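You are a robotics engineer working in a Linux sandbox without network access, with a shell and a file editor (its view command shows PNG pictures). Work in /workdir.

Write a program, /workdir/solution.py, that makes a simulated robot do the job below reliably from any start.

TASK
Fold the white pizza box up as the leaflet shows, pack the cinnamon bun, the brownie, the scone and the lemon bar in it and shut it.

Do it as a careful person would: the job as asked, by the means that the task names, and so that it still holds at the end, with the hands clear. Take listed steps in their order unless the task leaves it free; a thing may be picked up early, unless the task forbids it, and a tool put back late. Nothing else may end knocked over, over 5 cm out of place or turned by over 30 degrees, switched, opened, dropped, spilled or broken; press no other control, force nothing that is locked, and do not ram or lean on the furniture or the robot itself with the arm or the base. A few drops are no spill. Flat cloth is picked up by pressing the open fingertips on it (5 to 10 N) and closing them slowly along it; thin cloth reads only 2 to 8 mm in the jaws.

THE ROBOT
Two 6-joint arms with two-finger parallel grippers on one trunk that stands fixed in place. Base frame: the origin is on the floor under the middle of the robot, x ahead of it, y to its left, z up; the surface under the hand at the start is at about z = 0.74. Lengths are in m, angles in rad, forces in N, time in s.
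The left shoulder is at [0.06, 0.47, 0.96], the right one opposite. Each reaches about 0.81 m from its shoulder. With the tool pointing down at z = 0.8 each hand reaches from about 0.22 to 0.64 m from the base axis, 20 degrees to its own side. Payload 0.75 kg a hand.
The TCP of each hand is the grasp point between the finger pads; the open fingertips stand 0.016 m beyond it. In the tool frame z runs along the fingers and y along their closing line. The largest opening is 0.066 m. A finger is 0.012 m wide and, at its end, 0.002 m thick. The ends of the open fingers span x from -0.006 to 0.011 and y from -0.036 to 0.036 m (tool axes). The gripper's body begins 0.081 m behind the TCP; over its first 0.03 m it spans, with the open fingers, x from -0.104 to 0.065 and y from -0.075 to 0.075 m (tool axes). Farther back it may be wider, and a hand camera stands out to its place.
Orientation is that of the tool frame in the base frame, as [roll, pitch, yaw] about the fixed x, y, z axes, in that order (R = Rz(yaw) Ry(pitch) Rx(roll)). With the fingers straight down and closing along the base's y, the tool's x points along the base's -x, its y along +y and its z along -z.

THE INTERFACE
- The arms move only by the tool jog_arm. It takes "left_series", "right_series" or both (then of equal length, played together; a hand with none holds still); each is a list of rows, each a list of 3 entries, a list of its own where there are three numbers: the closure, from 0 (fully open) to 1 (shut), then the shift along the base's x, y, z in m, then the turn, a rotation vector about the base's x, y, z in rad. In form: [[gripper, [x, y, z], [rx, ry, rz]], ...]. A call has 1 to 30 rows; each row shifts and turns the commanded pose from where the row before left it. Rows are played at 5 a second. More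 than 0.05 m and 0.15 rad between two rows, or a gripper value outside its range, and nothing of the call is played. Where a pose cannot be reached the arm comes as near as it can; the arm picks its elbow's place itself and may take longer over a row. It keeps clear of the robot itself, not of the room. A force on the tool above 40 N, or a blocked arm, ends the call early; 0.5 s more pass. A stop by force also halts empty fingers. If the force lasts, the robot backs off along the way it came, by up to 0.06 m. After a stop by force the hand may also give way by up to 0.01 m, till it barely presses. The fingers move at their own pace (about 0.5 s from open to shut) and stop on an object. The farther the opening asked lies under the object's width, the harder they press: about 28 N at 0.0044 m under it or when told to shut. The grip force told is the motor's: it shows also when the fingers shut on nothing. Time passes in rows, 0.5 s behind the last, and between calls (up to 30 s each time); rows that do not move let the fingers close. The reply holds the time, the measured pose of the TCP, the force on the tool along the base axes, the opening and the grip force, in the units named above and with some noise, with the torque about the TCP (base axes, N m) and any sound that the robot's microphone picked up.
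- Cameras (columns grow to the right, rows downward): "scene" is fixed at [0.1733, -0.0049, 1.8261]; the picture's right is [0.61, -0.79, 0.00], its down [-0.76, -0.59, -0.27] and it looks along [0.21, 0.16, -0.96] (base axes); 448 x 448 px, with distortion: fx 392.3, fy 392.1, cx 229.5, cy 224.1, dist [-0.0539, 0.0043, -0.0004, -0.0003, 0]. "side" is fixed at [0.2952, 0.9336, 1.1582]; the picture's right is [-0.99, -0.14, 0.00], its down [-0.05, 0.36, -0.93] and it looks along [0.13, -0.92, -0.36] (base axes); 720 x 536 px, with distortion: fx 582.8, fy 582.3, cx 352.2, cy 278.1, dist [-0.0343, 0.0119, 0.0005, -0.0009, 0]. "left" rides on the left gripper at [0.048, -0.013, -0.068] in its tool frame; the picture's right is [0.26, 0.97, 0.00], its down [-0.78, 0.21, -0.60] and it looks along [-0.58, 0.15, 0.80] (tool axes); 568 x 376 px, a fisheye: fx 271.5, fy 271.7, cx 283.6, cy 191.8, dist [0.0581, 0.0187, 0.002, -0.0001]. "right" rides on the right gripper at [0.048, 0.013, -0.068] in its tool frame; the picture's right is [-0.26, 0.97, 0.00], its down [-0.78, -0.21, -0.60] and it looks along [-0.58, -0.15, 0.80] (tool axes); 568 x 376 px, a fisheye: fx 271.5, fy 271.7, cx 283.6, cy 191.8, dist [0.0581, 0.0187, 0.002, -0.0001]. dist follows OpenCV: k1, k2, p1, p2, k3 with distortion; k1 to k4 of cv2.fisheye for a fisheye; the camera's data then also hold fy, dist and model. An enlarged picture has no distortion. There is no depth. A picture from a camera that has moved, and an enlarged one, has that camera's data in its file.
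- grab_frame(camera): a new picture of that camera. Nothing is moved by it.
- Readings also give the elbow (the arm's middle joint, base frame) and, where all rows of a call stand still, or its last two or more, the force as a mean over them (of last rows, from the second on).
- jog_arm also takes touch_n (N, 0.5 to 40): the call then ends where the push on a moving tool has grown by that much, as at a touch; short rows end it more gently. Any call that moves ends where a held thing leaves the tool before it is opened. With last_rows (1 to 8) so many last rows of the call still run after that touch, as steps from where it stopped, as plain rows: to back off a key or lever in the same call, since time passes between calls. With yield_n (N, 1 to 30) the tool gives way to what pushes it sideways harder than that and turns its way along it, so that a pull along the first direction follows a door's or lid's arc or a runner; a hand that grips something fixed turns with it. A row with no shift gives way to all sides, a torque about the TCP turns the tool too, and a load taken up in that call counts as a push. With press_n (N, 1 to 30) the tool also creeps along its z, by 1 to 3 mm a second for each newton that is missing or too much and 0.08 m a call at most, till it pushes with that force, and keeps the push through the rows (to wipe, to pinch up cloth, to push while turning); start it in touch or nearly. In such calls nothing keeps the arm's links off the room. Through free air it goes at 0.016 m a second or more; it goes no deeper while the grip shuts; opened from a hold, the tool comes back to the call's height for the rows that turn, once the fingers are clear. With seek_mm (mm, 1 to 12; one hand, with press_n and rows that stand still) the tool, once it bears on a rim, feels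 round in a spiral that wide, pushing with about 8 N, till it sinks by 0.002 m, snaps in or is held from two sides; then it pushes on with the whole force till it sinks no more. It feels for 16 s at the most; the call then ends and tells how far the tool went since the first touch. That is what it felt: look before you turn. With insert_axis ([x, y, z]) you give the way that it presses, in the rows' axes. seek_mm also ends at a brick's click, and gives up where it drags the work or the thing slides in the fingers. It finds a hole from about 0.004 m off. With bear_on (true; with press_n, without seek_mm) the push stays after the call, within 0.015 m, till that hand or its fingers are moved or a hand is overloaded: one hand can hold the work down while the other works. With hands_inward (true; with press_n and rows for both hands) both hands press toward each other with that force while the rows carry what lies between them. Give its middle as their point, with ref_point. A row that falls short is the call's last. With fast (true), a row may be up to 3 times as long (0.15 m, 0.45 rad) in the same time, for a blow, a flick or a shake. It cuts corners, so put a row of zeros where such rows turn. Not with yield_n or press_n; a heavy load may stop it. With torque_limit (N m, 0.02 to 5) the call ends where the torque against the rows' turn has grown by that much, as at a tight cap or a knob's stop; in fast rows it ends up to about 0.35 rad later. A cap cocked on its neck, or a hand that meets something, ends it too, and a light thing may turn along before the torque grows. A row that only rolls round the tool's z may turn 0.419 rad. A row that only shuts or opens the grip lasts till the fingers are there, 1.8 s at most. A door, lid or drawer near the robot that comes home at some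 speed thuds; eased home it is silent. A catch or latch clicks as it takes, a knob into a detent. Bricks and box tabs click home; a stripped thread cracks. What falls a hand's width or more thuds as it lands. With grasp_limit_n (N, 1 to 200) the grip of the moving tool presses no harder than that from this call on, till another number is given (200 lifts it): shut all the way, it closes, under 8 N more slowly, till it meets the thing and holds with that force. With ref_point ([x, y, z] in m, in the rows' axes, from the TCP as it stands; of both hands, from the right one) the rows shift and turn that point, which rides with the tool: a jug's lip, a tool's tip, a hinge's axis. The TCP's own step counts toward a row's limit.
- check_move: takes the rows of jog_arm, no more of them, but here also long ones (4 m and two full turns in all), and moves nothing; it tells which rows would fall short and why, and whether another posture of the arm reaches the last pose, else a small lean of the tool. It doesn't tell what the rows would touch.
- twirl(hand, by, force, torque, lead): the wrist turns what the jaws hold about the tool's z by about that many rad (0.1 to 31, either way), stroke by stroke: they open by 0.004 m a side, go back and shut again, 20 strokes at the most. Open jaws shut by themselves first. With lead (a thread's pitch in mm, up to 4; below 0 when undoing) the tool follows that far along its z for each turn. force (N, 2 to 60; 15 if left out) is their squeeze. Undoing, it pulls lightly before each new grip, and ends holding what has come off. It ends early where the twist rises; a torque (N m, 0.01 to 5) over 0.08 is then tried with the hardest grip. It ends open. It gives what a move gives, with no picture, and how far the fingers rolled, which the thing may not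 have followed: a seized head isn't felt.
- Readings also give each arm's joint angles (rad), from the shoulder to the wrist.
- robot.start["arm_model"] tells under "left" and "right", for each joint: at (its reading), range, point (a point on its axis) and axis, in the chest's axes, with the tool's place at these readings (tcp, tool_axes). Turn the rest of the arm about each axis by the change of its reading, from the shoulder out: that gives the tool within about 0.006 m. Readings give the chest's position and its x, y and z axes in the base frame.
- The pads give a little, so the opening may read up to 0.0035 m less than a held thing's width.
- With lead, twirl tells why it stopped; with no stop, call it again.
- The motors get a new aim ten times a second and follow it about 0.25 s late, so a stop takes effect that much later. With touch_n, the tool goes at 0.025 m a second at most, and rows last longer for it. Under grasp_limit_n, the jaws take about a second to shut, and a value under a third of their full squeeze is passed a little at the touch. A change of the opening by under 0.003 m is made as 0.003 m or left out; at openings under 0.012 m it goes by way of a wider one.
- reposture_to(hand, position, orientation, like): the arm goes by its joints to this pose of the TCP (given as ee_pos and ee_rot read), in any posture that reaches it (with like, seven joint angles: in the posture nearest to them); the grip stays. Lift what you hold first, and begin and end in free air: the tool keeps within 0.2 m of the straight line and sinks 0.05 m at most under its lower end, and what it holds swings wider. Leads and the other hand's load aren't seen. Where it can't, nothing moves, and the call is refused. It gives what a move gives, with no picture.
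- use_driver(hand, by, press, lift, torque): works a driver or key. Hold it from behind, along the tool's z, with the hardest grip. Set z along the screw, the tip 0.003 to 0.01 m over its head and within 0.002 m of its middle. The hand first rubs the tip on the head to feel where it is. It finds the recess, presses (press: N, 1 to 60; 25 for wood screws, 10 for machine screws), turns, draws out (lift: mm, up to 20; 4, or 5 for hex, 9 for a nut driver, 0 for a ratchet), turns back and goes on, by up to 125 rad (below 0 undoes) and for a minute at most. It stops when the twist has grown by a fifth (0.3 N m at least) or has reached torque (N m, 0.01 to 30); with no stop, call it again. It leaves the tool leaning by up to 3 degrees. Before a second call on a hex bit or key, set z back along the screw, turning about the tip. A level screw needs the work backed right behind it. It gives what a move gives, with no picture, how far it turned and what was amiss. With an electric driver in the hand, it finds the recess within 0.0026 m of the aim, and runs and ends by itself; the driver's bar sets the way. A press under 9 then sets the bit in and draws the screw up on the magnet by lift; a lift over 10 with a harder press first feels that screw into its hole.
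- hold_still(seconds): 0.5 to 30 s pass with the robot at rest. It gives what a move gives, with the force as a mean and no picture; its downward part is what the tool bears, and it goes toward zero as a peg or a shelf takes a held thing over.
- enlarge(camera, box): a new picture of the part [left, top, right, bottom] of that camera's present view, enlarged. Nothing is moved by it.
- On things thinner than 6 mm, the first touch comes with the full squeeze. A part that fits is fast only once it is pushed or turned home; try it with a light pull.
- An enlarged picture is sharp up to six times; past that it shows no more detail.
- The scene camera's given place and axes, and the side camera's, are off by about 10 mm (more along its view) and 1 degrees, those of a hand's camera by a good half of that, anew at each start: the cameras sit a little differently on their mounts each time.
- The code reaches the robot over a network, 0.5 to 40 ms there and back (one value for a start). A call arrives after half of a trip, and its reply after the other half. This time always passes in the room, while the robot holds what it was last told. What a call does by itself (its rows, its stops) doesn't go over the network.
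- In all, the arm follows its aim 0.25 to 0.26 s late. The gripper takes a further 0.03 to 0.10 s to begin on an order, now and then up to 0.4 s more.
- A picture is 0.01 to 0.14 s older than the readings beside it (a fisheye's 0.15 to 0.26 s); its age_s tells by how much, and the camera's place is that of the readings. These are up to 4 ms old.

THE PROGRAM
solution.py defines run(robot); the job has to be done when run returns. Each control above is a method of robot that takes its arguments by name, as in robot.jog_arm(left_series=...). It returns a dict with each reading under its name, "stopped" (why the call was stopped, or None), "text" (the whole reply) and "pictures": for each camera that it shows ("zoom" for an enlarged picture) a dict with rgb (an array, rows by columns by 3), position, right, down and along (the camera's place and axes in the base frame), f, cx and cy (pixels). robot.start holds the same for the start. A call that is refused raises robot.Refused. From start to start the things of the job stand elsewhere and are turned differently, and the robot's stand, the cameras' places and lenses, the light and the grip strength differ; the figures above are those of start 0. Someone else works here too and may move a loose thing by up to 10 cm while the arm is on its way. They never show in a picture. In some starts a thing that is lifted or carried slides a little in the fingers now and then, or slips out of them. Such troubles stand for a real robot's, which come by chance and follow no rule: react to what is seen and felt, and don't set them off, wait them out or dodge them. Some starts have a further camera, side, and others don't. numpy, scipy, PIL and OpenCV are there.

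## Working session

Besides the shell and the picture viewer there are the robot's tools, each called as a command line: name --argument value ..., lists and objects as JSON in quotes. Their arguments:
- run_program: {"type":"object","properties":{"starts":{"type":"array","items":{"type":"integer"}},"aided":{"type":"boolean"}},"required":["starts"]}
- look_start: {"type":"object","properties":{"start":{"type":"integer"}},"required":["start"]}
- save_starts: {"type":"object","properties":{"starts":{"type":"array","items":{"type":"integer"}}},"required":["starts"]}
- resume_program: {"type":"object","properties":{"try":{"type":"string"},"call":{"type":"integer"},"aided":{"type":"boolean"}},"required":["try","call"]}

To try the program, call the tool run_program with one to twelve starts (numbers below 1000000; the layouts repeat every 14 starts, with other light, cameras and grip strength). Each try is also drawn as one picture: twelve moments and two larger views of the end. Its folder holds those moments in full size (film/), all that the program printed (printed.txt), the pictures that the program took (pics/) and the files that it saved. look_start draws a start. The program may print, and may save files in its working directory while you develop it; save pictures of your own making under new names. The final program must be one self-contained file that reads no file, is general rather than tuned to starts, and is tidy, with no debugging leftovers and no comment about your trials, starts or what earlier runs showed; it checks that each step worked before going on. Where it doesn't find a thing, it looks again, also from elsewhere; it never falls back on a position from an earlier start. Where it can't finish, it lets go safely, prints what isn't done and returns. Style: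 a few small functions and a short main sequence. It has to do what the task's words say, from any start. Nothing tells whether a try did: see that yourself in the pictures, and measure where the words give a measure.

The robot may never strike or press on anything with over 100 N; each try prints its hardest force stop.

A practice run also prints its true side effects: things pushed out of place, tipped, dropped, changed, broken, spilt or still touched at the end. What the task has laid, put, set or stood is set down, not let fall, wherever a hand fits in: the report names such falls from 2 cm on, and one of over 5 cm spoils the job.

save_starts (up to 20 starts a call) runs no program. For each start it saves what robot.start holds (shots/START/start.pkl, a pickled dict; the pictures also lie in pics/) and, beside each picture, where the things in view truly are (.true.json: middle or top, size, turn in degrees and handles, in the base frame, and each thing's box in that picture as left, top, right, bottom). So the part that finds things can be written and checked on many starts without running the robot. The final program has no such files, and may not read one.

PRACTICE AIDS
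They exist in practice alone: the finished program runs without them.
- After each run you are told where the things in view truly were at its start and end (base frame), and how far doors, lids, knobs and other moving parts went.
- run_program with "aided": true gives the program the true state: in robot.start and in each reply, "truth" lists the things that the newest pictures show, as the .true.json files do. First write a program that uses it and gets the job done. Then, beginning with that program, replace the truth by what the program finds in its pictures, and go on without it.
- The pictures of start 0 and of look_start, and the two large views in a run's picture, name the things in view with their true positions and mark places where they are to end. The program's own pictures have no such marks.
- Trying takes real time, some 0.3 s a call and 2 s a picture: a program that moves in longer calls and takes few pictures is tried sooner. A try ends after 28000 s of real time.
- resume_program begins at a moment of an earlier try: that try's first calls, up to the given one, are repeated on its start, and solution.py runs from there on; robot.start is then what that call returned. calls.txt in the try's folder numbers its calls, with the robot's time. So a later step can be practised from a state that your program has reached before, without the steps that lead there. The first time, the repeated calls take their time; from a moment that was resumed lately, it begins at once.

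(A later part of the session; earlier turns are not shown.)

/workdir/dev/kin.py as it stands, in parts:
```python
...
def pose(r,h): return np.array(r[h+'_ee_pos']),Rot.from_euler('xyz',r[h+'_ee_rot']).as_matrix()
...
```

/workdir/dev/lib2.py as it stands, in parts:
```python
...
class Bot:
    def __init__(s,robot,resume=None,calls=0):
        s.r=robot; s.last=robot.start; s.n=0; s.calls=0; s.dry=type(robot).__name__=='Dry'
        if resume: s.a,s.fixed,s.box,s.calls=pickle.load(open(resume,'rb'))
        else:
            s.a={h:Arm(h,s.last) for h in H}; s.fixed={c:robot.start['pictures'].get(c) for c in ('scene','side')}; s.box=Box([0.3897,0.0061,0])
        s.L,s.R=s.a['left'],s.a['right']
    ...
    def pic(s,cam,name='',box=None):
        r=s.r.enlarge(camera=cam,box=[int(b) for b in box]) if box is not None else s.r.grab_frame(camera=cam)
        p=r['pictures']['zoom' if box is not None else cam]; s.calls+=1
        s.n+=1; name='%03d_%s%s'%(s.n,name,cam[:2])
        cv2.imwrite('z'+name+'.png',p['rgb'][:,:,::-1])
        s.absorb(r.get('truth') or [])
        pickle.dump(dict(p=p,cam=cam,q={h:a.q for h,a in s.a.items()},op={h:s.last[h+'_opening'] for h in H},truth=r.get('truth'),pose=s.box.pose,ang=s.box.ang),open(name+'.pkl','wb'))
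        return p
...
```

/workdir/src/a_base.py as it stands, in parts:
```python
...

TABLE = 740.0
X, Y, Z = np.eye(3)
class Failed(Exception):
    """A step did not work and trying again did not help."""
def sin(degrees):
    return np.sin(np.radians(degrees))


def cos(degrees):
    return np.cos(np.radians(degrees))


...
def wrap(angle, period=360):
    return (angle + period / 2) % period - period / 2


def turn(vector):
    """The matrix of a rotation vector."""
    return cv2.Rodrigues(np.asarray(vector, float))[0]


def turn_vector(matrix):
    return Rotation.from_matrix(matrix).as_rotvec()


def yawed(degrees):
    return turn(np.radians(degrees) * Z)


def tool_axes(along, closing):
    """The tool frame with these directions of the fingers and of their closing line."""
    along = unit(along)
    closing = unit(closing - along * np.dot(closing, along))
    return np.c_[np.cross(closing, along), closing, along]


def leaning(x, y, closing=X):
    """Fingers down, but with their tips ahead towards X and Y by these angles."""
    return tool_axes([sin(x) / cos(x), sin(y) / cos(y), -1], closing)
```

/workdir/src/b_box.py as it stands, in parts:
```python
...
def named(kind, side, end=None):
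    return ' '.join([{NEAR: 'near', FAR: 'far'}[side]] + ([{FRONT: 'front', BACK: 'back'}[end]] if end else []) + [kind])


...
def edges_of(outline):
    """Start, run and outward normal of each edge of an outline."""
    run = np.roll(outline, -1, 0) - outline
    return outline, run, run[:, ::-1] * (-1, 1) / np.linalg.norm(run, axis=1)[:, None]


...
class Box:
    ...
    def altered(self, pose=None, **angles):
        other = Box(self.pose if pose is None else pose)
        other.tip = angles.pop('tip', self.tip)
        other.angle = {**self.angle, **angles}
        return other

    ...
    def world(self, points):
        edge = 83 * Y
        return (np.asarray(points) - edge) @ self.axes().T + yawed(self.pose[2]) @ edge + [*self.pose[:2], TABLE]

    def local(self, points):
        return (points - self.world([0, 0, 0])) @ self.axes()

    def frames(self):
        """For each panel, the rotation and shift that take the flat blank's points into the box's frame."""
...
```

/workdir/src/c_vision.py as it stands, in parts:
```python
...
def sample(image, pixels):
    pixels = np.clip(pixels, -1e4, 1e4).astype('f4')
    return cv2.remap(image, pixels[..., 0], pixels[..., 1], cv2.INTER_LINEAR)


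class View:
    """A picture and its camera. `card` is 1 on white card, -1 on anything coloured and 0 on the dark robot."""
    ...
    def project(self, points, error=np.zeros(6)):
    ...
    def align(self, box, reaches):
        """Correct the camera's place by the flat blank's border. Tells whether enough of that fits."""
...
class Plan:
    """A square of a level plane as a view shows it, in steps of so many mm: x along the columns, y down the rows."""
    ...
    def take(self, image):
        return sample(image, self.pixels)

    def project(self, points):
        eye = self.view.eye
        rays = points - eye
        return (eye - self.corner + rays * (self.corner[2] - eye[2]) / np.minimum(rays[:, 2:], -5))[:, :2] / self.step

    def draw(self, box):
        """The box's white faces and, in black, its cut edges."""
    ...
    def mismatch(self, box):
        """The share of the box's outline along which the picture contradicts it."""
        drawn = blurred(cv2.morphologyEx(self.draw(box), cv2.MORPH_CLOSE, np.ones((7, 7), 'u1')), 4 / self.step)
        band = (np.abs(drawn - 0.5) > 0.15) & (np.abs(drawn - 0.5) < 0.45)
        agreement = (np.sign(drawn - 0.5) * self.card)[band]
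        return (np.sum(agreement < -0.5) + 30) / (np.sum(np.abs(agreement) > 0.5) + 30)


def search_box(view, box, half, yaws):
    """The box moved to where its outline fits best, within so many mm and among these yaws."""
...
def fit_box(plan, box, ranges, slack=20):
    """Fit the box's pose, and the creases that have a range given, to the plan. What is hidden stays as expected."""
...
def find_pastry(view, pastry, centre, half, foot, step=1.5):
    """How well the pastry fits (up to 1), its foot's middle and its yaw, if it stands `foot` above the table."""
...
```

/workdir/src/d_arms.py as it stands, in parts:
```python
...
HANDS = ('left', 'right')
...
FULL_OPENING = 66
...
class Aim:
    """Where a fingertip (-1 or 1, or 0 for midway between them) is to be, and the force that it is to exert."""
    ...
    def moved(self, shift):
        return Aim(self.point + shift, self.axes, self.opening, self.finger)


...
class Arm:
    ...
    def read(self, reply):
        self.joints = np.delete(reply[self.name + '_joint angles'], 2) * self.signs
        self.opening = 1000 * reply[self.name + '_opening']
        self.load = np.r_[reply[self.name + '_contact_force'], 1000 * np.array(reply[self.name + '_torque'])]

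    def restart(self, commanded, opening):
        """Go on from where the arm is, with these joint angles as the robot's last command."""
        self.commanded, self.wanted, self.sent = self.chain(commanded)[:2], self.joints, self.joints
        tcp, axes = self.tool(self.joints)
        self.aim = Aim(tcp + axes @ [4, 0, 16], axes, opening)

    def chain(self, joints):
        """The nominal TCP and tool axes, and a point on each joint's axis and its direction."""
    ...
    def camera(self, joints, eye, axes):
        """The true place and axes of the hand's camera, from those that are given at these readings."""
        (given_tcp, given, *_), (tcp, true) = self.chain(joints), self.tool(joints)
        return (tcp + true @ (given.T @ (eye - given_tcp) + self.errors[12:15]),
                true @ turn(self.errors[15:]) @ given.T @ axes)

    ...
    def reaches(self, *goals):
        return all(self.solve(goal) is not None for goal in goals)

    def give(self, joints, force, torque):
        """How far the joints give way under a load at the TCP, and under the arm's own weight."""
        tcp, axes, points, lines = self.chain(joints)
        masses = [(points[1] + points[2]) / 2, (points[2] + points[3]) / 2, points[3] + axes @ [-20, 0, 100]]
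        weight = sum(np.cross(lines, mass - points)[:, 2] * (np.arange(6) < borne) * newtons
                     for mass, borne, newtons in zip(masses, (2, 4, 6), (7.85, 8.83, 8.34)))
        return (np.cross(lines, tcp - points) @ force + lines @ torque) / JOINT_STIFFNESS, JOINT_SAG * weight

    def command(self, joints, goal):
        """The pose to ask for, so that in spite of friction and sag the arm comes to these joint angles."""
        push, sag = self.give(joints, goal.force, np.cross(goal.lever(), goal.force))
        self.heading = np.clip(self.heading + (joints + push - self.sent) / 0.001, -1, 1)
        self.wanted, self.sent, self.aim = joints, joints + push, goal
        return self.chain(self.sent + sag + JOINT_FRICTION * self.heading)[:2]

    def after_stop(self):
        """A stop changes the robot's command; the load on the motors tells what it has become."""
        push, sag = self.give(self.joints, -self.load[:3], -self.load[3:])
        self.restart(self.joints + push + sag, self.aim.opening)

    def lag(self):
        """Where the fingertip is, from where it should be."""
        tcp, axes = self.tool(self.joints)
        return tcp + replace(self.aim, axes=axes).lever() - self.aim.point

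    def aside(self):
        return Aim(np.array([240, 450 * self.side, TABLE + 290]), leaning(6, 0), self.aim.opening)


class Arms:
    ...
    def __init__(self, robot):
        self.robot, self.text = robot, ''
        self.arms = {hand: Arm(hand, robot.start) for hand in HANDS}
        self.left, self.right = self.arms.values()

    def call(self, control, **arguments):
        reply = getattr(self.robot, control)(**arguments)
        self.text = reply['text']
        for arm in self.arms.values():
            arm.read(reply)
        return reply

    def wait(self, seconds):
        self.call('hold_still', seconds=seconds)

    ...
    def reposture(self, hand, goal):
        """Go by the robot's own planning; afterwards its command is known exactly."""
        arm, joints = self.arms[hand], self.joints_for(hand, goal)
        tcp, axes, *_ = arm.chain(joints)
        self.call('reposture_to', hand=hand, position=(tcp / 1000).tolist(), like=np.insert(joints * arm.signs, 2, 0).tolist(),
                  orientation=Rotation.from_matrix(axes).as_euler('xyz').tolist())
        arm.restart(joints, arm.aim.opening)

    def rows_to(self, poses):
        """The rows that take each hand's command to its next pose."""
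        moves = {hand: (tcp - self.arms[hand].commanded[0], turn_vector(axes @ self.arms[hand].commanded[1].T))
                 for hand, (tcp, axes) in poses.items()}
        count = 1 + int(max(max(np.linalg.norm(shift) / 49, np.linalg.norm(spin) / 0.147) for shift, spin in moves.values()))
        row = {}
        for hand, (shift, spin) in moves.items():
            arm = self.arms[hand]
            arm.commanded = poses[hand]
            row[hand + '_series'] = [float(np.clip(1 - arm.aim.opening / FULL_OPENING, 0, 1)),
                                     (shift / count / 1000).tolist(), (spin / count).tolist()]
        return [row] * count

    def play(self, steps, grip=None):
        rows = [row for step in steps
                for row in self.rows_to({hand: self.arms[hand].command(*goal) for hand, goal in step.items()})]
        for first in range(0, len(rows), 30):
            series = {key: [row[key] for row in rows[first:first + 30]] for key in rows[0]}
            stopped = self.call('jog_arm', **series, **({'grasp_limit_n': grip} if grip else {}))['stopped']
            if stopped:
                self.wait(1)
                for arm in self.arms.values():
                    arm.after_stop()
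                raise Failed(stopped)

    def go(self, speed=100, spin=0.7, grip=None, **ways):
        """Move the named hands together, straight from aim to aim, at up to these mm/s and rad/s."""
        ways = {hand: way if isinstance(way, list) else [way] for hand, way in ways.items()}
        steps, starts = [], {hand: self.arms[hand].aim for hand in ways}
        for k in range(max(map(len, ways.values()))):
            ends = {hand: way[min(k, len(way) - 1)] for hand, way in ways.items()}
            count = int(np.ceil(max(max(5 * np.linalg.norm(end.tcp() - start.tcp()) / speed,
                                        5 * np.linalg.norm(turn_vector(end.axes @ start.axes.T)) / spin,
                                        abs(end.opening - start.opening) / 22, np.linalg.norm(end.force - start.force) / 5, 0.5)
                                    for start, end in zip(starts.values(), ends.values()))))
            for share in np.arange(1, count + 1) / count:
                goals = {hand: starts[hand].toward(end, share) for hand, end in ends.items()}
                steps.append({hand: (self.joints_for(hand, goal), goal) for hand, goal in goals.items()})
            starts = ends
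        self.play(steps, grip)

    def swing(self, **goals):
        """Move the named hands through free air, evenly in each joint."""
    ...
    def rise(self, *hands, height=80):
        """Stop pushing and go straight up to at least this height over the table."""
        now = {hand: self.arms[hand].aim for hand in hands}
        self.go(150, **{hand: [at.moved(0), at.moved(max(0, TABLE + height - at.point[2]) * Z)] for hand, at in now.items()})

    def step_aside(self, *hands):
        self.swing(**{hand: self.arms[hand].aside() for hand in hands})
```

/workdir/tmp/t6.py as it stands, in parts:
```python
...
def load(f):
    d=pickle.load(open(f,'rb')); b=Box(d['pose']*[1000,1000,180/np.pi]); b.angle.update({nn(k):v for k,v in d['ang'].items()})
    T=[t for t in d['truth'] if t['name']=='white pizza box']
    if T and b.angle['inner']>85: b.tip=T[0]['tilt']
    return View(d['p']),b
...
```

```bash
cd /workdir; python3 - <<'E'
s=open('src/d_arms.py').read()
i=s.index("    def rows_to(self, poses):"); j=s.index("    def go(self")
s=s[:i]+'''    def rows_to(self, poses):
        """The rows that take each hand's command to its next pose."""
        moves = {hand: (tcp - self.arms[hand].commanded[0], turn_vector(axes @ self.arms[hand].commanded[1].T))
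                 for hand, (tcp, axes, _) in poses.items()}
        count = 1 + int(max(max(np.linalg.norm(shift) / 49, np.linalg.norm(spin) / 0.147) for shift, spin in moves.values()))
        row = {}
        for hand, (shift, spin) in moves.items():
            *self.arms[hand].commanded, opening = poses[hand]
            row[hand + '_series'] = [float(np.clip(1 - opening / FULL_OPENING, 0, 1)),
                                     (shift / count / 1000).tolist(), (spin / count).tolist()]
        return [row] * count

    def play(self, steps, grip=None):
        """Send the steps. Card that leaves the fingers only interrupts them; any other stop is a failure."""
        poses = [{hand: (*self.arms[hand].command(joints, goal), goal.opening) for hand, (joints, goal) in step.items()}
                 for step in steps]
        while poses:
            rows, done = [], []
            while len(set(done)) < len(poses) and len(rows) < 26:
                rows += self.rows_to(poses[len(set(done))])
                done += [len(set(done))] * (len(rows) - len(done))
            series = {key: [row[key] for row in rows] for key in rows[0]}
            reply = self.call('jog_arm', **series, **({'grasp_limit_n': grip} if grip else {}))
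            if not reply['stopped']:
                poses = poses[done[-1] + 1:]
                continue
            idle = {hand: (*arm.commanded, arm.aim.opening) for hand, arm in self.arms.items()}
            row = re.search(r'row (\\d+)', reply['text'])
            self.wait(1)
            for arm in self.arms.values():
                arm.commanded = arm.chain(arm.command_in_force())[:2]
            if 'left the tool' not in reply['stopped'] or not row:
                for arm in self.arms.values():
                    arm.restart(arm.command_in_force(), arm.aim.opening)
                raise Failed(reply['stopped'])
            poses = [{**idle, **pose} for pose in poses[done[min(int(row[1]), len(done)) - 1]:]]

'''+s[j:]
i=s.index("    def after_stop(self):"); j=s.index("    def lag(self)")
s=s[:i]+'''    def command_in_force(self):
        """A stop changes the robot's command; the load on the motors tells what it has become."""
        return self.joints + sum(self.give(self.joints, -self.load[:3], -self.load[3:]))

'''+s[j:]
s=s.replace("self.robot, self.text = robot, ''","self.robot = robot").replace("        self.text = reply['text']\n","")
open('src/d_arms.py','w').write(s)
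E
cat > src/e_bot.py <<'E'
# ---------------------------------------------------------------- finding things and calibrating

SHOTS = {  # fingertips in the blank's frame, lean towards X and Y, direction of the closing line
    'left': [((60, 150, 100), 10, -15, -60), ((50, 260, 120), 15, -10, -30), ((0, 320, 140), 0, 0, 0),
             ((0, 190, 100), 0, -10, 0), ((-20, 120, 90), -10, -30, 0), ((-60, 250, 110), -10, -10, 35),
             ((-70, 140, 100), 12, 0, 90), ((-60, 130, 110), 0, -27, 90), ((-30, 110, 110), 0, -20, 140),
             ((0, 80, 100), 0, -40, 180)],
    'right': [((70, -20, 100), -7, 10, 0), ((0, 40, 110), 0, 15, 0), ((-70, -20, 100), 7, 0, 0),
              ((0, -150, 100), 0, 15, 0), ((20, -200, 110), 30, 0, -20), ((0, -150, 120), 0, 45, 0),
              ((-50, -40, 120), 0, 40, 90), ((-70, -220, 110), 0, 15, 90), ((-20, -230, 110), -25, 0, 130),
              ((0, -260, 110), 0, 0, 170)]}


class Bot(Arms):
    """The arms, the scene camera and what is known of the box and of what stands around it."""

    def __init__(self, robot):
        super().__init__(robot)
        self.scene = View(robot.start['pictures']['scene'])
        self.box = Box([400, -50, 0])
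        self.board = np.array([400, 150])
        self.obstacles = None

    def aim(self, *arguments, **more):
        return aim(self.box, *arguments, **more)

    def scene_view(self, centre=None, size=0):
        """A picture of the scene camera: all of it, or enlarged to about this size around a point."""
        if centre is None:
            picture = self.call('grab_frame', camera='scene')['pictures']['scene']
        else:
            limits = np.array(self.scene.rgb.shape[1::-1])
            half = np.minimum(size / 2 * self.scene.lens['f'] / np.linalg.norm(centre - self.scene.eye), limits / 2)
            middle = np.clip(self.scene.project(centre), half, limits - half)
            frame = np.r_[middle - half, middle + half].astype(int).tolist()
            picture = self.call('enlarge', camera='scene', box=frame)['pictures']['zoom']
        view = View(picture)
        view.eye, view.axes = self.scene.eye, self.scene.axes
        return view

    def hand_view(self, hand):
        """A picture of a hand's camera, with its corrected place, and the place that was given."""
        view, arm = View(self.call('grab_frame', camera=hand)['pictures'][hand]), self.arms[hand]
        given = arm.joints, view.eye, view.axes
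        view.eye, view.axes = arm.camera(*given)
        return view, given

    def look(self, ranges={}, slack=20, **expected):
        """Measure the box anew, and the creases that have a range given. Tells how far it had moved."""
        before = self.box = self.box.altered(**expected)
        corners = before.world([before.on('flap', [0, -329, 0]), before.on('inner', [0, 190, 0]), [0, 90, 0], [0, -90, 0]])
        middle, size = (corners.min(0) + corners.max(0)) / 2, np.linalg.norm(np.ptp(corners, axis=0)) / 2 + 170
        for search in (False, True):
            if search:
                self.box = search_box(self.scene_view(), before, 180, before.pose[2] + np.arange(-60, 61, 5))
            view = self.scene_view(middle + [*(self.box.pose - before.pose)[:2], 0], size + 110)
            plan = Plan(view, self.box.world([0, before.local(middle)[1], 0]), size, 1.2)
            self.box = fit_box(plan, self.box, ranges, slack)
            if plan.mismatch(self.box) < 0.25:
                return np.linalg.norm((self.box.pose - before.pose) * (1, 1, 2))
        self.box = before
        raise Failed('the box does not look as it should')

    def confirm(self, ranges={}):
        """A last look, with the hands about to touch the box."""
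        if self.look(ranges) > 20:
            raise Failed('the box has been moved')

    def angle(self, crease):
        return self.box.angle[crease]


def find_blank(bot):
    """Clear the view, find the flat blank and correct the scene camera's height and tilt by it."""
    for hand, arm in bot.arms.items():
        bot.reposture(hand, arm.aside())
    bot.box = search_box(bot.scene_view(), Box([400, -50, 0]), 300, range(-180, 180, 5))
    middle = bot.box.world([0, -70, 0])
    view = bot.scene_view(middle, 620)
    bot.box = fit_box(Plan(view, middle, 310, 1.5), bot.box, {})
    if not view.align(bot.box, (6, 3, 2)):
        return False
    bot.scene.eye, bot.scene.axes = view.eye, view.axes
    return True


def fit_arms(bot, shots):
    """Fit the arms' errors, and the scene camera's place along the table, to the hand cameras' pictures."""
    spread = np.r_[25, 25, 0.02, np.tile(np.repeat([0.1, 0.1, 10, 0.02, 8, 0.015], 3), 2)]
    origin = bot.box.world([0, 0, 0])

    def misfit(scaled):
        values = scaled * spread
        bot.left.errors, bot.right.errors = values[3:].reshape(2, -1)
        spin, rows = turn(values[2] * Z), [scaled]
        for arm, given, view in shots:
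            eye, axes = arm.camera(*given)
            twist = turn_vector(spin @ view.axes @ axes.T)
            shift = origin + spin @ (view.eye - origin) + [*values[:2], 0] - eye
            rows += [shift + np.cross(twist, 90 * axes[:, 2]), 100 * twist]
        return np.concatenate(rows)

    fit = least_squares(misfit, np.zeros(len(spread)), loss='soft_l1', f_scale=2, max_nfev=15)
    residual = misfit(fit.x)[len(spread):]
    x, y, spin = (fit.x * spread)[:3]
    bot.scene.eye = origin + turn(spin * Z) @ (bot.scene.eye - origin) + [x, y, 0]
    bot.scene.axes = turn(spin * Z) @ bot.scene.axes
    bot.box.pose += [x, y, np.degrees(spin)]
    return np.sqrt(np.mean(residual ** 2))


def calibrate(bot):
    """Look at the flat blank from many poses of each hand, to learn where the fingertips truly are."""
    bot.step_aside(*HANDS)
    bot.look()
    shots = []
    for hand, arm in bot.arms.items():
        for point, lean_x, lean_y, closing in SHOTS[hand]:
            goal = bot.aim(point, leaning(lean_x, lean_y, yawed(closing) @ X), FULL_OPENING)
            if arm.reaches(goal):
                bot.swing(**{hand: goal})
                view, given = bot.hand_view(hand)
                if view.align(bot.box, (50, 25, 12, 6, 3, 2)):
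                    shots.append((arm, given, view))
        bot.step_aside(hand)
        if sum(shot[0] is arm for shot in shots) < 5:
            return False
    return bot.look() < 2.5 and fit_arms(bot, shots) < 2


def find_pastries(bot):
    """Each pastry's score, foot and yaw, from a picture of where the board was seen, or else of the whole table."""
    for centre, half in ((bot.board, 190), (None, 190)):
        if centre is None:
            centre = find_pastry(bot.scene_view(), PASTRIES[2], [450, 50], 500, BOARD, 2.5)[1][:2]
        view = bot.scene_view(np.r_[centre, TABLE], 2 * half + 60)
        found = {pastry.name: find_pastry(view, pastry, centre, half, BOARD) for pastry in PASTRIES}
        if min(score for score, *_ in found.values()) > 0.55:
            break
    return found


def survey(bot):
    """Map how far each spot of the table is from the things that stand on it."""
    bot.step_aside(*HANDS)
    bot.look()
    plan = Plan(bot.scene_view(), [450, 0, TABLE], 700, 4)
    feet = np.array([foot for score, foot, _ in find_pastries(bot).values() if score > 0.55])
    if len(feet) < len(PASTRIES):
        return False
    bot.board = feet[:, :2].mean(0)
    taken = ((plan.card > 0.3) | (plan.take(plan.view.warmth) < -0.9)) & (plan.points[..., 0] > 250)
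    taken &= cv2.dilate(plan.draw(bot.box), np.ones((7, 7), 'u1')) == 0
    taken = cv2.morphologyEx(taken.astype('u1'), cv2.MORPH_OPEN, np.ones((5, 5), 'u1'))
    middle, size, angle = cv2.minAreaRect(plan.project(feet).astype('f4'))
    cv2.fillConvexPoly(taken, cv2.boxPoints((middle, tuple(np.add(size, 80 / plan.step)), angle)).round().astype('i4'), 1)
    room = cv2.distanceTransform(1 - taken, cv2.DIST_L2, 5) - cv2.distanceTransform(taken, cv2.DIST_L2, 5)
    bot.obstacles = plan, room * plan.step
    return True


def free_place(bot, best, outline):
    """The pose nearest to the one that suits the arms best, at which this outline keeps clear of other things."""
    plan, room = bot.obstacles
    starts, runs, _ = edges_of(np.array(outline, float))
    points = (starts + np.linspace(0, 1, 12)[:, None, None] * runs).reshape(-1, 2)
    offsets = np.mgrid[-30:31:5, -70:71:5, -15:16:3].reshape(3, -1).T
    x, y, yaw = (offsets + best).T[..., None]
    spots = np.stack([x + points[:, 0] * cos(yaw) - points[:, 1] * sin(yaw),
                      y + points[:, 0] * sin(yaw) + points[:, 1] * cos(yaw)], -1)
    overlap = np.maximum(0, -sample(room, (spots - plan.corner[:2]) / plan.step).min(1))
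    return best + offsets[np.argmin(np.sum((offsets / (15, 35, 8)) ** 2, 1) + (overlap / 4) ** 2)]


E
cat > src/f_steps.py <<'E'
# ---------------------------------------------------------------- moving the box

OPEN_PLACE = np.array([395, -155, 0.0]), [(-150, 140), (-85, 200), (85, 200), (160, 140), (190, -100), (130, -275), (65, -345), (-130, -345)]
FRONT_PLACE = np.array([400, -75, 0.0]), [(-130, 150), (-80, 225), (50, 225), (85, 195), (130, 150), (150, -275), (75, -380), (-130, -380)]
PACKING_PLACE = np.array([390, 20, 0.0]), [(-90, 125), (90, 125), (100, -300), (-100, -300)]


def is_at(bot, goal, tolerance):
    return np.linalg.norm((bot.box.pose - goal) * (1, 1, 2)) < tolerance


def boxes_towards(box, goal):
    return [box.altered(box.pose + share * (goal - box.pose)) for share in np.linspace(0, 1, 6)]


def on_floor(box, height=CARD, force=(0, 0, 0)):
    """The right fingertips on the middle of the tray's floor."""
    return aim(box, (0, -16, height), leaning(0, 15), 46, force=force)


def slide(bot, goal):
    """Press on the card and push it over the table. The press also shows how high the fingertips truly are."""
    def presses(box, *how):
        both = {'left': aim(box, (0, 160, how[0]), leaning(0, -25), 50, force=how[1]), 'right': on_floor(box, *how)}
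        return {hand: both[hand] for hand in hands}

    hands, free, down = HANDS, np.zeros(3), -10 * Z
    if not bot.left.reaches(*[presses(bot.box, height, free)['left'] for height in (-10, 100)]):
        hands = ('right',)
    bot.swing(**presses(bot.box, 90, free))
    bot.confirm()
    bot.go(**presses(bot.box, 15, free))
    for _ in range(5):
        bot.go(60, **presses(bot.box, CARD, down))
        errors = [bot.arms[hand].lag()[2] for hand in hands]
        for hand, error in zip(hands, errors):
            bot.arms[hand].errors[8] -= error
        if np.abs(errors).max() < 1:
            break
    pull = np.r_[(goal - bot.box.pose)[:2], 0]
    pull = 5 * pull / max(np.linalg.norm(pull), 10)
    way = [presses(box, CARD, down + pull @ box.axes()) for box in boxes_towards(bot.box, goal)]
    bot.box = bot.box.altered(goal)
    bot.go(60, **{hand: [step[hand] for step in way + [presses(bot.box, CARD, down)]] for hand in hands})
    bot.rise(*hands, height=90)
    bot.look(slack=30)


def slide_to(bot, place, tolerance=15):
    goal = free_place(bot, *place)
    for _ in range(4):
        if is_at(bot, goal, tolerance):
            return True
        slide(bot, goal)
    return False


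# ---------------------------------------------------------------- the tray

def about_hinge(angle, radius, inward=0, onward=0):
    """How far out and up a point on a raised panel lies, and a force towards its hinge and onward round it."""
    return ((radius * cos(angle) + CARD / 2 * sin(angle), radius * sin(angle)),
            (-inward * cos(angle) - onward * sin(angle), onward * cos(angle) - inward * sin(angle)))


def fold_side(bot, side):
    """The left hand holds the floor. A right fingertip lifts the side wall by its edge and lays it well over."""
    name, near = named('side', side), side == NEAR

    def hold(height, force=(0, 0, 0)):
        return bot.aim((22, 45, height) if near else (-17, 30, height), leaning(0, -40), 50 if near else 44, force=force)

    def tip(opening, at, force=(0, 0)):
        return bot.aim((side * (76.6 + at[0]), 0 if near else -20, at[1]), axes, opening, side, (side * force[0], 0, force[1]))

    slide_to(bot, OPEN_PLACE, 30)
    axes = leaning(-7 * side, 0)
    bot.swing(left=hold(80), right=tip(66, (60, 80)))
    bot.confirm()
    bot.go(70, left=[hold(15), hold(CARD, -19 * Z)], right=[tip(66, (57, 15)), tip(66, (57, 8))])
    if bot.angle(name) < 15:
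        bot.go(70, right=tip(66, (56, 0), (0, -5)))
        bot.go(30, left=hold(CARD, (5 * side, 0, -19)), right=tip(66, (51, 0), (-12, -6)))
        bot.go(20, right=[tip(66, (51, 0), (-12, 0))] + [tip(66, *about_hinge(angle, 50, 12, 5)) for angle in (6, 14, 22)])
        lift = 5 + 0.4 * np.clip(-bot.right.lag()[2], 0, 14)
        bot.go(20, right=[tip(66, *about_hinge(angle, 50, 12, lift)) for angle in (28, 35)])
        bot.wait(1.5)
        bot.go(60, left=hold(CARD, -19 * Z), right=[tip(66, at) for at in ((46, 28), (62, 26), (60, 2))])
        bot.look({name: (0, 30)}, **{name: 12})
    axes = leaning(5, 10) if near else leaning(-7, 12)
    under = [tip(50, (48, 2), (-7, 0)), tip(50, (42, 12), (-8, 1)), tip(45, (34, 22), (-8, 1)), tip(40, (23, 30), (-8, 1))]
    over = ((75, 35), (90, 30), (105, 30), (120, 30), (135, 25), (152 if near else 158, 20))
    bot.go(40, left=hold(CARD, (3 * side, 0, -19)), right=under + [tip(opening, *about_hinge(angle, 38, 0, 6)) for angle, opening in over])
    bot.wait(7)
    back = ((130, 38, 25), (110, 38, 25), (90, 40, 45), (75, 42, 50))
    bot.go(80, left=hold(CARD, -15 * Z),
           right=[tip(opening, *about_hinge(angle, radius)) for angle, radius, opening in back] + [tip(50, (12, 70))])
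    bot.rise(*HANDS)
    bot.step_aside(*HANDS)
    bot.look({name: (0, 110)}, 30, **{name: 85})
    return bot.angle(name) > 72


def fold_ear(bot, side, end):
    """One hand holds the floor. The other pushes the ear in and then pinches it towards its side wall."""
    name, wall = named('ear', side, end), named('side', side)
    hand, holder = HANDS if end == FRONT else HANDS[::-1]

    def hold(height, force=(0, 0, 0)):
        return on_floor(bot.box, height, force) if end == FRONT else bot.aim((0, 30, height), leaning(0, -40), 55, force=force)

    def tip(inward, along, height, opening, finger, force=(0, 0)):
        point = side * (76.6 - inward), end * (78.2 + along), height
        return bot.aim(point, axes, opening, finger * side, (-side * force[0], end * force[1], 0))

    def go(speed, *way):
        bot.go(speed, **{hand: list(way)})

    slide_to(bot, FRONT_PLACE if end == FRONT else OPEN_PLACE, 30)
    axes = leaning(-3 * side, -28 if end == FRONT else 8)
    bot.swing(**{holder: hold(80), hand: tip(-32, 45, 80, 50, 1)})
    bot.confirm()
    bot.go(**{holder: [hold(12), hold(CARD, -18 * Z)]})
    if bot.angle(name) < 45:
        go(80, tip(-32, 45, 20, 50, 1), tip(-22, 45, 9, 38, 1))
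        axes = leaning(0, -30) if end == FRONT else axes
        go(40, *[tip(46 * sin(a) - 2, 46 * cos(a) + 7 * sin(a), 9, 25, 1, (3 * cos(a), -3 * sin(a))) for a in range(0, 101, 20)])
        bot.wait(4)
        axes = leaning(0, -28 if end == FRONT else 5)
        go(100, tip(46, 25, 12, 25, 1), tip(40, 40, 68, 25, 1))
    axes = leaning(0, -28 if end == FRONT else 5)
    go(100, tip(38, 58, 68, 64, -1), tip(38, 50, 16, 64, -1))
    axes = leaning(0, -30) if end == FRONT else axes
    go(50, tip(40, 20, 16, 64, -1), tip(40, 0, 16, 64, -1, (0, -3)), tip(38, -18, 16, 58, -1, (0, -3)),
       tip(33, -30, 16, 45, -1, (0, -2)), tip(22, -36, 16, 23, -1))
    bot.wait(6)
    go(80, tip(38, -20, 16, 60, -1), tip(40, 10, 20, 62, -1), tip(40, 20, 68, 62, -1))
    bot.rise(*HANDS)
    bot.step_aside(*HANDS)
    bot.look({name: (0, 120), wall: (60, 110)}, **{name: 88})
    return bot.angle(name) > 80


def raise_front(bot):
    """Crease the front hinge by tilting the tray up, then get a fingertip under the front and stand it up."""
    def hold(height, force=(0, 0, 0)):
        return bot.aim((0, 112, height), leaning(0, -32), 50, force=force)

    def wall(tilt, opening, height=26, lift=0):
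        point = (-76.6 - height * cos(bot.angle('near side')), 81.6 - 106 * cos(tilt) + height * sin(tilt),
                 106 * sin(tilt) + height * cos(tilt))
        return bot.aim(point, leaning(6, 12 - tilt / 3), opening, force=lift * Z)

    def tip(at, force=(0, 0), opening=55):
        return bot.aim((-20, 81.6 + at[0], at[1]), leaning(0, -25, Y), opening, 1, (0, *force))

    slide_to(bot, FRONT_PLACE, 30)
    if bot.angle('front') < 8:
        bot.swing(left=hold(80), right=wall(0, 40, 80))
        bot.confirm()
        bot.go(150, left=[hold(10), hold(CARD, -14 * Z)], right=wall(0, 40))
        bot.go(grip=12, right=[wall(0, 0)] * 2)
        bot.go(60, right=[wall(tilt, 0, lift=2) for tilt in (8, 16, 24, 34)])
        bot.wait(4)
        bot.go(60, right=[wall(24, 0), wall(15, 0)])
        bot.rise('left')
        bot.go(60, right=[wall(8, 0), wall(1, 0), wall(1, 30), wall(0, 30, 75)])
        bot.look({'front': (0, 30)}, front=13)
    bot.swing(left=tip((124, 80)), right=on_floor(bot.box, 75))
    bot.go(150, left=[tip((124, 10)), tip((118, 3))], right=[on_floor(bot.box, 10), on_floor(bot.box, CARD, -18 * Z)])
    up = ((15, 92), (30, 92), (45, 90), (60, 86), (75, 78), (92, 68))
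    bot.go(50, left=[tip((94, 4), (-2, 0))] + [tip(*about_hinge(angle, radius, 0, 3)) for angle, radius in up])
    bot.wait(5)
    bot.go(80, left=[tip(*about_hinge(*at)) for at in ((70, 85), (50, 100), (42, 125))] + [tip((118, 130), opening=20)])
    bot.look({'front': (0, 80)}, front=49)
    return bot.angle('front') > 35


def roll_front(bot):
    """Roll the wall's top and the inner wall over the ears, squeeze them together and push the tabs home."""
    def tip(y, z, lean, opening, force=(0, 0)):
        return bot.aim((-20, y, z), leaning(8, -lean, Y), opening, -1, (0, *force))

    bot.go(150, right=[on_floor(bot.box, CARD, -18 * Z)])
    bot.go(left=[tip(175, 120, 27, 50), tip(165, 62, 27, 50)])
    bot.go(50, left=[tip(150, 62, 27, 50), tip(120, 80, 27, 50, (-1, 0)), tip(84, 92, 27, 50, (-2, 0)), tip(62, 88, 25, 55, (-2, -2)),
                     tip(46, 78, 24, 58, (-1, -4)), tip(36, 66, 22, 60, (0, -5))])
    bot.wait(5)
    for step in (tip(54, 77, 25, 50, (1, -3)), tip(54, 60, 25, 44, (0, -5)), tip(53, 45, 15, 37, (1, -7))):
        bot.go(30, left=step)
        bot.wait(1)
    bot.go(80, right=[on_floor(bot.box)] + [bot.aim((0, y, z), leaning(0, lean), 46) for y, z, lean in ((-18, 25, 27), (-30, 62, 30), (-90, 100, 20))])
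    bot.go(30, left=tip(58, 34, 8, 28, (1, -6)))
    bot.look(front=88, rim=80, inner=70)
    bot.go(30, left=tip(59, 14, 0, 27, (0, -3)))
    bot.go(30, grip=200, left=[tip(66, 12, 0, 10), tip(74, 12, 0, 0)])
    bot.wait(2)
    bot.go(30, grip=9, left=[tip(78, 12, 0, 0)] * 2)
    bot.wait(2)
    bot.go(15, left=tip(78, 4, 0, 0, (0, -15)))
    bot.wait(2)
    thickness = bot.left.opening
    bot.go(60, left=[tip(62, 16, 0, 32), tip(62, 75, 5, 32)])
    bot.step_aside(*HANDS)
    bot.look({name: (75, 100) for name in ('near side', 'far side')}, front=89, rim=80, inner=99, **{'near side': 89, 'far side': 89})
    return 6 < thickness < 11


# ---------------------------------------------------------------- the lid

def on_front(box, opening=0, height=18, force=(0, 0, 0)):
    """The left fingertips on both faces of the finished front wall."""
    return aim(box, (-10, 78.5, height), leaning(12, 0, Y), opening, force=force)


def hold_front(bot):
    if bot.left.aim.opening > 0:
        bot.swing(left=on_front(bot.box, 36, 80))
        bot.confirm()
        bot.go(150, left=on_front(bot.box, 36))
        bot.go(grip=200, left=[on_front(bot.box)] * 3)
        if not 6 < bot.left.opening < 12:
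            raise Failed('the front wall is not in the fingers')


def tipping(bot, *angles):
    """The left hand's way that tips the tray over its front edge through these angles."""
    way = [on_front(bot.box.altered(tip=angle), force=-6 * Z) for angle in angles]
    bot.box.tip = angles[-1]
    return way


def drag_to(bot, place, tolerance=15):
    """Move the box by its front wall."""
    hold_front(bot)
    goal = free_place(bot, *place)
    if not is_at(bot, goal, tolerance):
        bot.go(left=tipping(bot, 0) + [on_front(box, 0, 19) for box in boxes_towards(bot.box, goal)])
        bot.box = bot.box.altered(goal)
        bot.go(left=tipping(bot, 0))
        bot.look()


def astride(box, panel, point, along, opening, flip=1):
    """Fingertips on both faces of a panel at this point of the blank, pointing along the blank."""
    rotation, shift = box.frames()[panel]
    return Aim(box.world(rotation @ [*point, CARD / 2] + shift), box.axes() @ rotation @ tool_axes([*along, 0], flip * Z), opening)


def raise_back(bot):
    """Tip the tray to lift the lid off the table, get under the lid and swing it upright."""
    def tip(angle, radius=205, lean=45):
        return aim(bot.box.altered(tip=0), (0, -81.6 - radius * cos(angle), radius * sin(angle)), leaning(0, lean, Y))

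    drag_to(bot, FRONT_PLACE, 30)
    bot.go(left=tipping(bot, 8, 16))
    bot.swing(right=tip(28, 300, 25))
    bot.go(grip=200, right=[tip(20, 290, 25), tip(6, 275), tip(6, 225), tip(7)])
    bot.go(left=tipping(bot, 8, 0), right=[tip(14), tip(20)])
    bot.go(120, right=[tip(angle, lean=45 - angle / 6) for angle in (30, 40, 55, 70, 85, 96)])
    bot.wait(6)
    bot.go(120, right=[tip(angle, lean=45 - angle / 6) for angle in (80, 65, 50, 35, 25)] + [tip(25, 280, 25), tip(40, 320, 15)])
    bot.step_aside('right')
    bot.look({'back': (0, 70)}, back=37)
    return bot.angle('back') > 24


def slant_lid(bot):
    """Hold the tray tipped so that the lid slants up at the angle at which the right hand can take its edges."""
    if bot.box.tip == 0:
        drag_to(bot, FRONT_PLACE, 30)
        bot.go(left=tipping(bot, 5, np.clip(46 - bot.angle('back'), 5, 25)))
        bot.look({'back': (0, 70)})


def twist_wing(bot, side):
    """Take the wing by its faces and turn it in."""
    name = named('wing', side)

    def at(angle, opening, off=0):
        point = side * (90 + off * sin(30)), -243 - off * cos(30)
        return astride(bot.box.altered(**{name: angle}), name, point, (-side * sin(30), cos(30)), opening, -1)

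    slant_lid(bot)
    bot.swing(right=at(25, 62, 65).moved(20 * Z))
    bot.go(right=[at(25, 62, 65), at(20, 62)])
    bot.go(grip=200, right=[at(20, 0)] * 3)
    bot.go(right=[at(angle, 0) for angle in (40, 55, 70, 85, 100, 112)])
    bot.wait(4)
    bot.go(right=[at(angle, 0) for angle in (95, 80, 62)] + [at(62, 30), at(62, 30, 70)])
    bot.look({name: (0, 100), 'back': (0, 70)}, **{name: 58})
    return bot.angle(name) > 42


def twist_flap(bot):
    """Take the flap by its faces and turn it in, while the lid comes down flat on the table."""
    def at(opening, y=-296, **angles):
        return astride(bot.box.altered(**angles), 'flap', (0, y), (0, 1), opening)

    slant_lid(bot)
    bot.swing(right=at(60, -350, flap=15))
    bot.go(right=at(60, flap=15))
    bot.go(grip=200, right=[at(0, flap=15)] * 3)
    for tip, back, flap in ((0.6, 0.8, 40), (0.3, 0.6, 65), (0, 0.3, 85), (0, -0.03, 100)):
        bot.go(left=tipping(bot, tip * bot.box.tip), right=at(0, back=back * bot.angle('back'), flap=flap))
    bot.wait(5)
    bot.go(right=[at(0, back=0, flap=85), at(50, back=0, flap=85), at(50, back=0, flap=85).moved(70 * Z)])
    bot.step_aside('right')
    bot.look({'flap': (0, 100), 'back': (0, 20)}, back=1, flap=55)
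    return bot.angle('flap') > 40


def crease_wing(bot, side):
    """With the lid flat on the table, lay the wing over and press it, so that it stays upright."""
    name, radius = named('wing', side), 28

    def at(out, height, lean, opening, finger=0, inward=0, down=0):
        return bot.aim((side * (72.2 + out), -212, height), leaning(side * lean, 0, -X), opening, -side * finger, (-side * inward, 0, -down))

    def held(angle, *force):
        return at(radius * cos(angle), CARD / 2 + radius * sin(angle), angle - 90, 0, 0, *force)

    def pressed(angle, lean, opening, *force):
        out, height = about_hinge(angle, radius)[0]
        return at(out, height + CARD / 2 * (1 - cos(angle)), lean, opening, 1, *force)

    drag_to(bot, (FRONT_PLACE[0] + (5, 5, -2), FRONT_PLACE[1]), 12)
    bot.swing(right=at(12, 85, 0, 60))
    bot.go(right=at(12, 26, 0, 60))
    bot.go(grip=200, right=[at(4, 28, 0, 25)] + [held(90)] * 4)
    bot.go(right=[held(103, 0, 2), held(116, 0, 5), held(131, 0, 8), held(131, 3, 9)])
    bot.wait(1.5)
    bot.go(30, 0.4, right=[pressed(133, 36, 12, 3, 9), pressed(136, 24, 18, 3, 9), pressed(140, 10, 26, 3, 9)])
    bot.go(30, right=[pressed(148, 4, 30, 2, 8), pressed(156, 0, 30, 2, 8)])
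    bot.wait(6)
    bot.go(60, right=[pressed(135, 0, 32), pressed(105, 0, 35), at(15, 32, 0, 45, 1), at(18, 85, 0, 45, 1)])
    bot.step_aside('right')
    bot.look({name: (30, 115), 'back': (0, 20)}, **{name: 90})
    return bot.angle(name) > 83


def behind_lid(box, sweep, along=128, off=0, push=0):
    """The shut right fingers on the lid's outside. The back wall takes the sweep's first 90 degrees, the lid the rest."""
    slope = sweep + box.tip
    lean = np.interp(slope, (30, 90, 180), (55, 45, 12))
    depth = CARD / 2 + off + 25 * np.tan(np.radians(max(0, 113 - lean - slope)))
    point = box.altered(back=min(sweep, 90), lid=max(0, sweep - 90)).on('lid', [0, -132.4 - along, -depth])
    return Aim(box.world(point), box.axes() @ leaning(0, lean + box.tip, Y), force=-push * Z)


def stand_lid(bot):
    """Swing the lid up again, and bring the box to where it is packed."""
    def at(*how):
        return behind_lid(bot.box, *how)

    hold_front(bot)
    bot.swing(right=at(0, 250, -110))
    bot.go(left=tipping(bot, 6, 12), right=at(0, 235, -20))
    bot.go(right=[at(0, 215, 8), at(0, 128, 8)])
    for tip, sweep in ((8, 10), (4, 20), (0, 30)):
        bot.go(left=tipping(bot, tip), right=at(sweep))
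    bot.go(120, right=[at(sweep) for sweep in (45, 60, 75, 90, 100, 112)])
    bot.wait(3)
    bot.go(120, right=[at(sweep) for sweep in (90, 75, 60, 45)] + [at(45, 128, 35), at(45, 200, 35)])
    bot.step_aside('right')
    bot.look({'back': (0, 70)}, back=38, lid=5)
    drag_to(bot, PACKING_PLACE)
    bot.go(left=[on_front(bot.box, 30), on_front(bot.box, 30, 80)])
    bot.step_aside('left')
    return bot.angle('back') > 20


E
cat > src/g_end.py <<'E'
# ---------------------------------------------------------------- packing and shutting

def in_tray(bot, foot):
    return np.abs(bot.box.local(foot)[:2]).max() < 70


def locate(bot, pastry):
    """The pastry's foot and yaw as the scene camera shows them, wherever it lies."""
    bot.look({'back': (0, 70)})
    for centre, half in ((bot.box.pose[:2], 130), (bot.board, 190), ((bot.box.pose[:2] + bot.board) / 2, 330)):
        view = bot.scene_view(np.r_[centre, TABLE], 2 * half + 80)
        score, foot, yaw = find_pastry(view, pastry, centre, half, BOARD)
        if score > 0.55:
            return find_pastry(view, pastry, foot, 20, CARD if in_tray(bot, foot) else BOARD, 1)[1:]
    raise Failed(f'the {pastry.name} is not to be seen')


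def grip_axes(bot, pastry, foot, yaw):
    """The hand's axes over the pastry and, for the same hold on it, in the box's frame over its spot."""
    closings = bot.box.pose[2] + (wrap(yaw + 90 - bot.box.pose[2], pastry.period) if pastry.period else 0)
    for lean in (15, 22, 28, 34):
        axes = yawed(closings) @ leaning(0, -lean)
        if bot.left.reaches(*[Aim(foot + height * Z, axes) for height in (5, 80)]):
            return axes, leaning(0, -lean)
    raise Failed(f'the {pastry.name} is out of reach')


def pack(bot, pastry):
    """Carry the pastry to its spot with a light grip, and set it down there."""
    foot, yaw = locate(bot, pastry)
    axes, axes_in_box = grip_axes(bot, pastry, foot, yaw)
    bot.swing(left=Aim(foot + 80 * Z, axes, FULL_OPENING))
    score, foot, yaw = find_pastry(bot.hand_view('left')[0], pastry, foot, 25, foot[2] - TABLE, 1)
    if score < 0.5:
        raise Failed(f'the {pastry.name} is not under the hand')
    axes, axes_in_box = grip_axes(bot, pastry, foot, yaw)

    def pick(height, opening=0):
        return Aim(foot + height * Z, axes, opening)

    def put(height, opening=0):
        return bot.aim((*pastry.spot, CARD + height), axes_in_box, opening)

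    bot.go(left=[pick(height, FULL_OPENING) for height in (45, 30, 10)])
    bot.go(grip=4, left=[pick(10)] * 8)
    bot.go(150, left=[pick(72), put(82), put(30)])
    bot.go(40, left=put(9))
    bot.go(left=[put(9, pastry.width + 7)] * 3 + [put(82, pastry.width + 7)])
    bot.step_aside('left')
    foot, _ = locate(bot, pastry)
    return np.abs(bot.box.local(foot)[:2] - pastry.spot).max() < 15


def shut(bot):
    """Swing the lid down, tuck its flap in behind the front wall and press it home."""
    def lid(sweep, push=0, along=75, off=0):
        return behind_lid(bot.box, sweep, along, off, push)

    def rim(y, z, lean, force=(0, 0)):
        return bot.aim((0, y, z), leaning(0, -lean, -X), 50, force=(0, *force))

    def edge(flap, push=0, off=0):
        _, y, z = bot.box.altered(flap=flap).on('flap', [0, -325.8, 0])
        return rim(y + 5 + off, z - 13, 18, (-push, 0))

    start = bot.angle('back') + 0.7 * bot.angle('lid')
    bot.swing(left=rim(75, 90, 45), right=lid(start, 0, 200, 35))
    bot.confirm()
    bot.go(grip=200, left=[rim(75, 57, 45), rim(75, 53, 45, (0, -6))], right=lid(start, 0, 128, 25))
    bot.go(120, right=[lid(sweep, 0, 128) for sweep in np.linspace(start, 85, 4)] + [lid(95, 0, 100), lid(103, 1, 80), lid(110, 1), lid(120, 2)])
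    bot.go(40, right=[lid(sweep, 2.5) for sweep in (128, 136, 144, 150)])
    bot.go(left=[rim(78, 60, 45), rim(115, 65, 40), rim(112, 88, 18)])
    bot.go(40, right=lid(157, 2.5))
    bot.look({'lid': (45, 80)}, back=90, lid=63)
    level, flap = bot.angle('lid'), bot.angle('flap')
    bot.go(60, left=[edge(flap, 0, 8), edge(flap)])
    bot.go(30, left=[edge(70, 1), edge(85, 3), edge(100, 4.5)], right=[lid(157, push) for push in (3, 3.5, 4)])
    bot.wait(2)
    bot.go(25, left=rim(73, 54, 20, (-4.5, 0)), right=lid(157 + 69 - level, 4))
    bot.wait(1)
    bot.go(15, left=rim(74, 54, 24, (-4.5, 0)), right=[lid(157 + 75 - level, 8), lid(157 + 81 - level, 10)])
    bot.wait(1)
    bot.go(60, left=[rim(95, 62, 26), rim(92, 100, 35)], right=lid(157 + 81 - level, 5))
    bot.go(60, left=[rim(60, 95, 40), rim(60, 70, 40, (0, -2)), rim(60, 53, 40, (0, -7))],
           right=[lid(157 + 81 - level, 5)] * 2 + [lid(157 + 88 - level, 2)])
    bot.wait(5)
    bot.rise('right', height=200)
    bot.wait(3)
    bot.go(left=[rim(60, 62, 40), rim(110, 120, 32)])
    bot.step_aside(*HANDS)
    bot.look({'lid': (0, 100), 'back': (30, 95)}, back=87, lid=93, flap=85)
    return bot.angle('lid') + bot.angle('back') > 168


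# ---------------------------------------------------------------- the job

def let_go(bot):
    """Set the tray down, open the fingers a little, draw the hands back and clear the view."""
    if bot.box.tip:
        bot.go(left=tipping(bot, 0))
    for hand in HANDS[::-1]:
        arm = bot.arms[hand]
        loose = replace(arm.aim.moved(0), opening=max(arm.aim.opening, min(arm.opening + 14, FULL_OPENING)))
        back = loose.moved(-60 * loose.axes[:, 2])
        way = [loose, back, back.moved(max(0, TABLE + 130 - back.point[2]) * Z)]
        bot.go(**{hand: [arm.aim] + [goal for goal in way if arm.reaches(goal)]})
        bot.step_aside(hand)
        bot.reposture(hand, arm.aside())


def place_blank(bot):
    """Slide the blank to where both hands reach it best, and feel the table's height there."""
    if not survey(bot):
        return False
    slide(bot, free_place(bot, *OPEN_PLACE))
    return slide_to(bot, OPEN_PLACE, 20)


JOB = [('find the blank', find_blank), ('slide the blank into reach', place_blank), ('calibrate the arms', calibrate),
       ('place the blank', place_blank),
       *[(f'fold the {named("side", side)} wall', fold_side, side) for side in (NEAR, FAR)],
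       *[(f'fold the {named("ear", side, end)}', fold_ear, side, end) for end in (BACK, FRONT) for side in (FAR, NEAR)],
       ('raise the front wall', raise_front), ('roll the front wall over', roll_front), ('raise the back wall', raise_back),
       *[(f'turn the {named("wing", side)} in', twist_wing, side) for side in (FAR, NEAR)], ('turn the flap in', twist_flap),
       *[(f'crease the {named("wing", side)}', crease_wing, side) for side in (FAR, NEAR)], ('stand the lid up', stand_lid),
       *[(f'pack the {pastry.name}', pack, pastry) for pastry in PASTRIES], ('shut the lid', shut)]


def succeeds(bot, what, step, *arguments):
    for _ in range(3):
        try:
            if step(bot, *arguments):
                return True
            print(f'Could not {what} yet.')
        except (Failed, bot.robot.Refused) as trouble:
            print(f'Could not {what}: {trouble}.')
            let_go(bot)
    return False


def run(robot):
    bot = Bot(robot)
    for done, job in enumerate(JOB):
        if not succeeds(bot, *job):
            let_go(bot)
            print('Not done:', '; '.join(what for what, *_ in JOB[done:]))
            return
    print('The box is folded, packed and shut.')
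E
sed -i 's/^TABLE = 740.0/TABLE = 740.0\nBOARD = 10.0/' src/a_base.py
```

```text
(no output)
```

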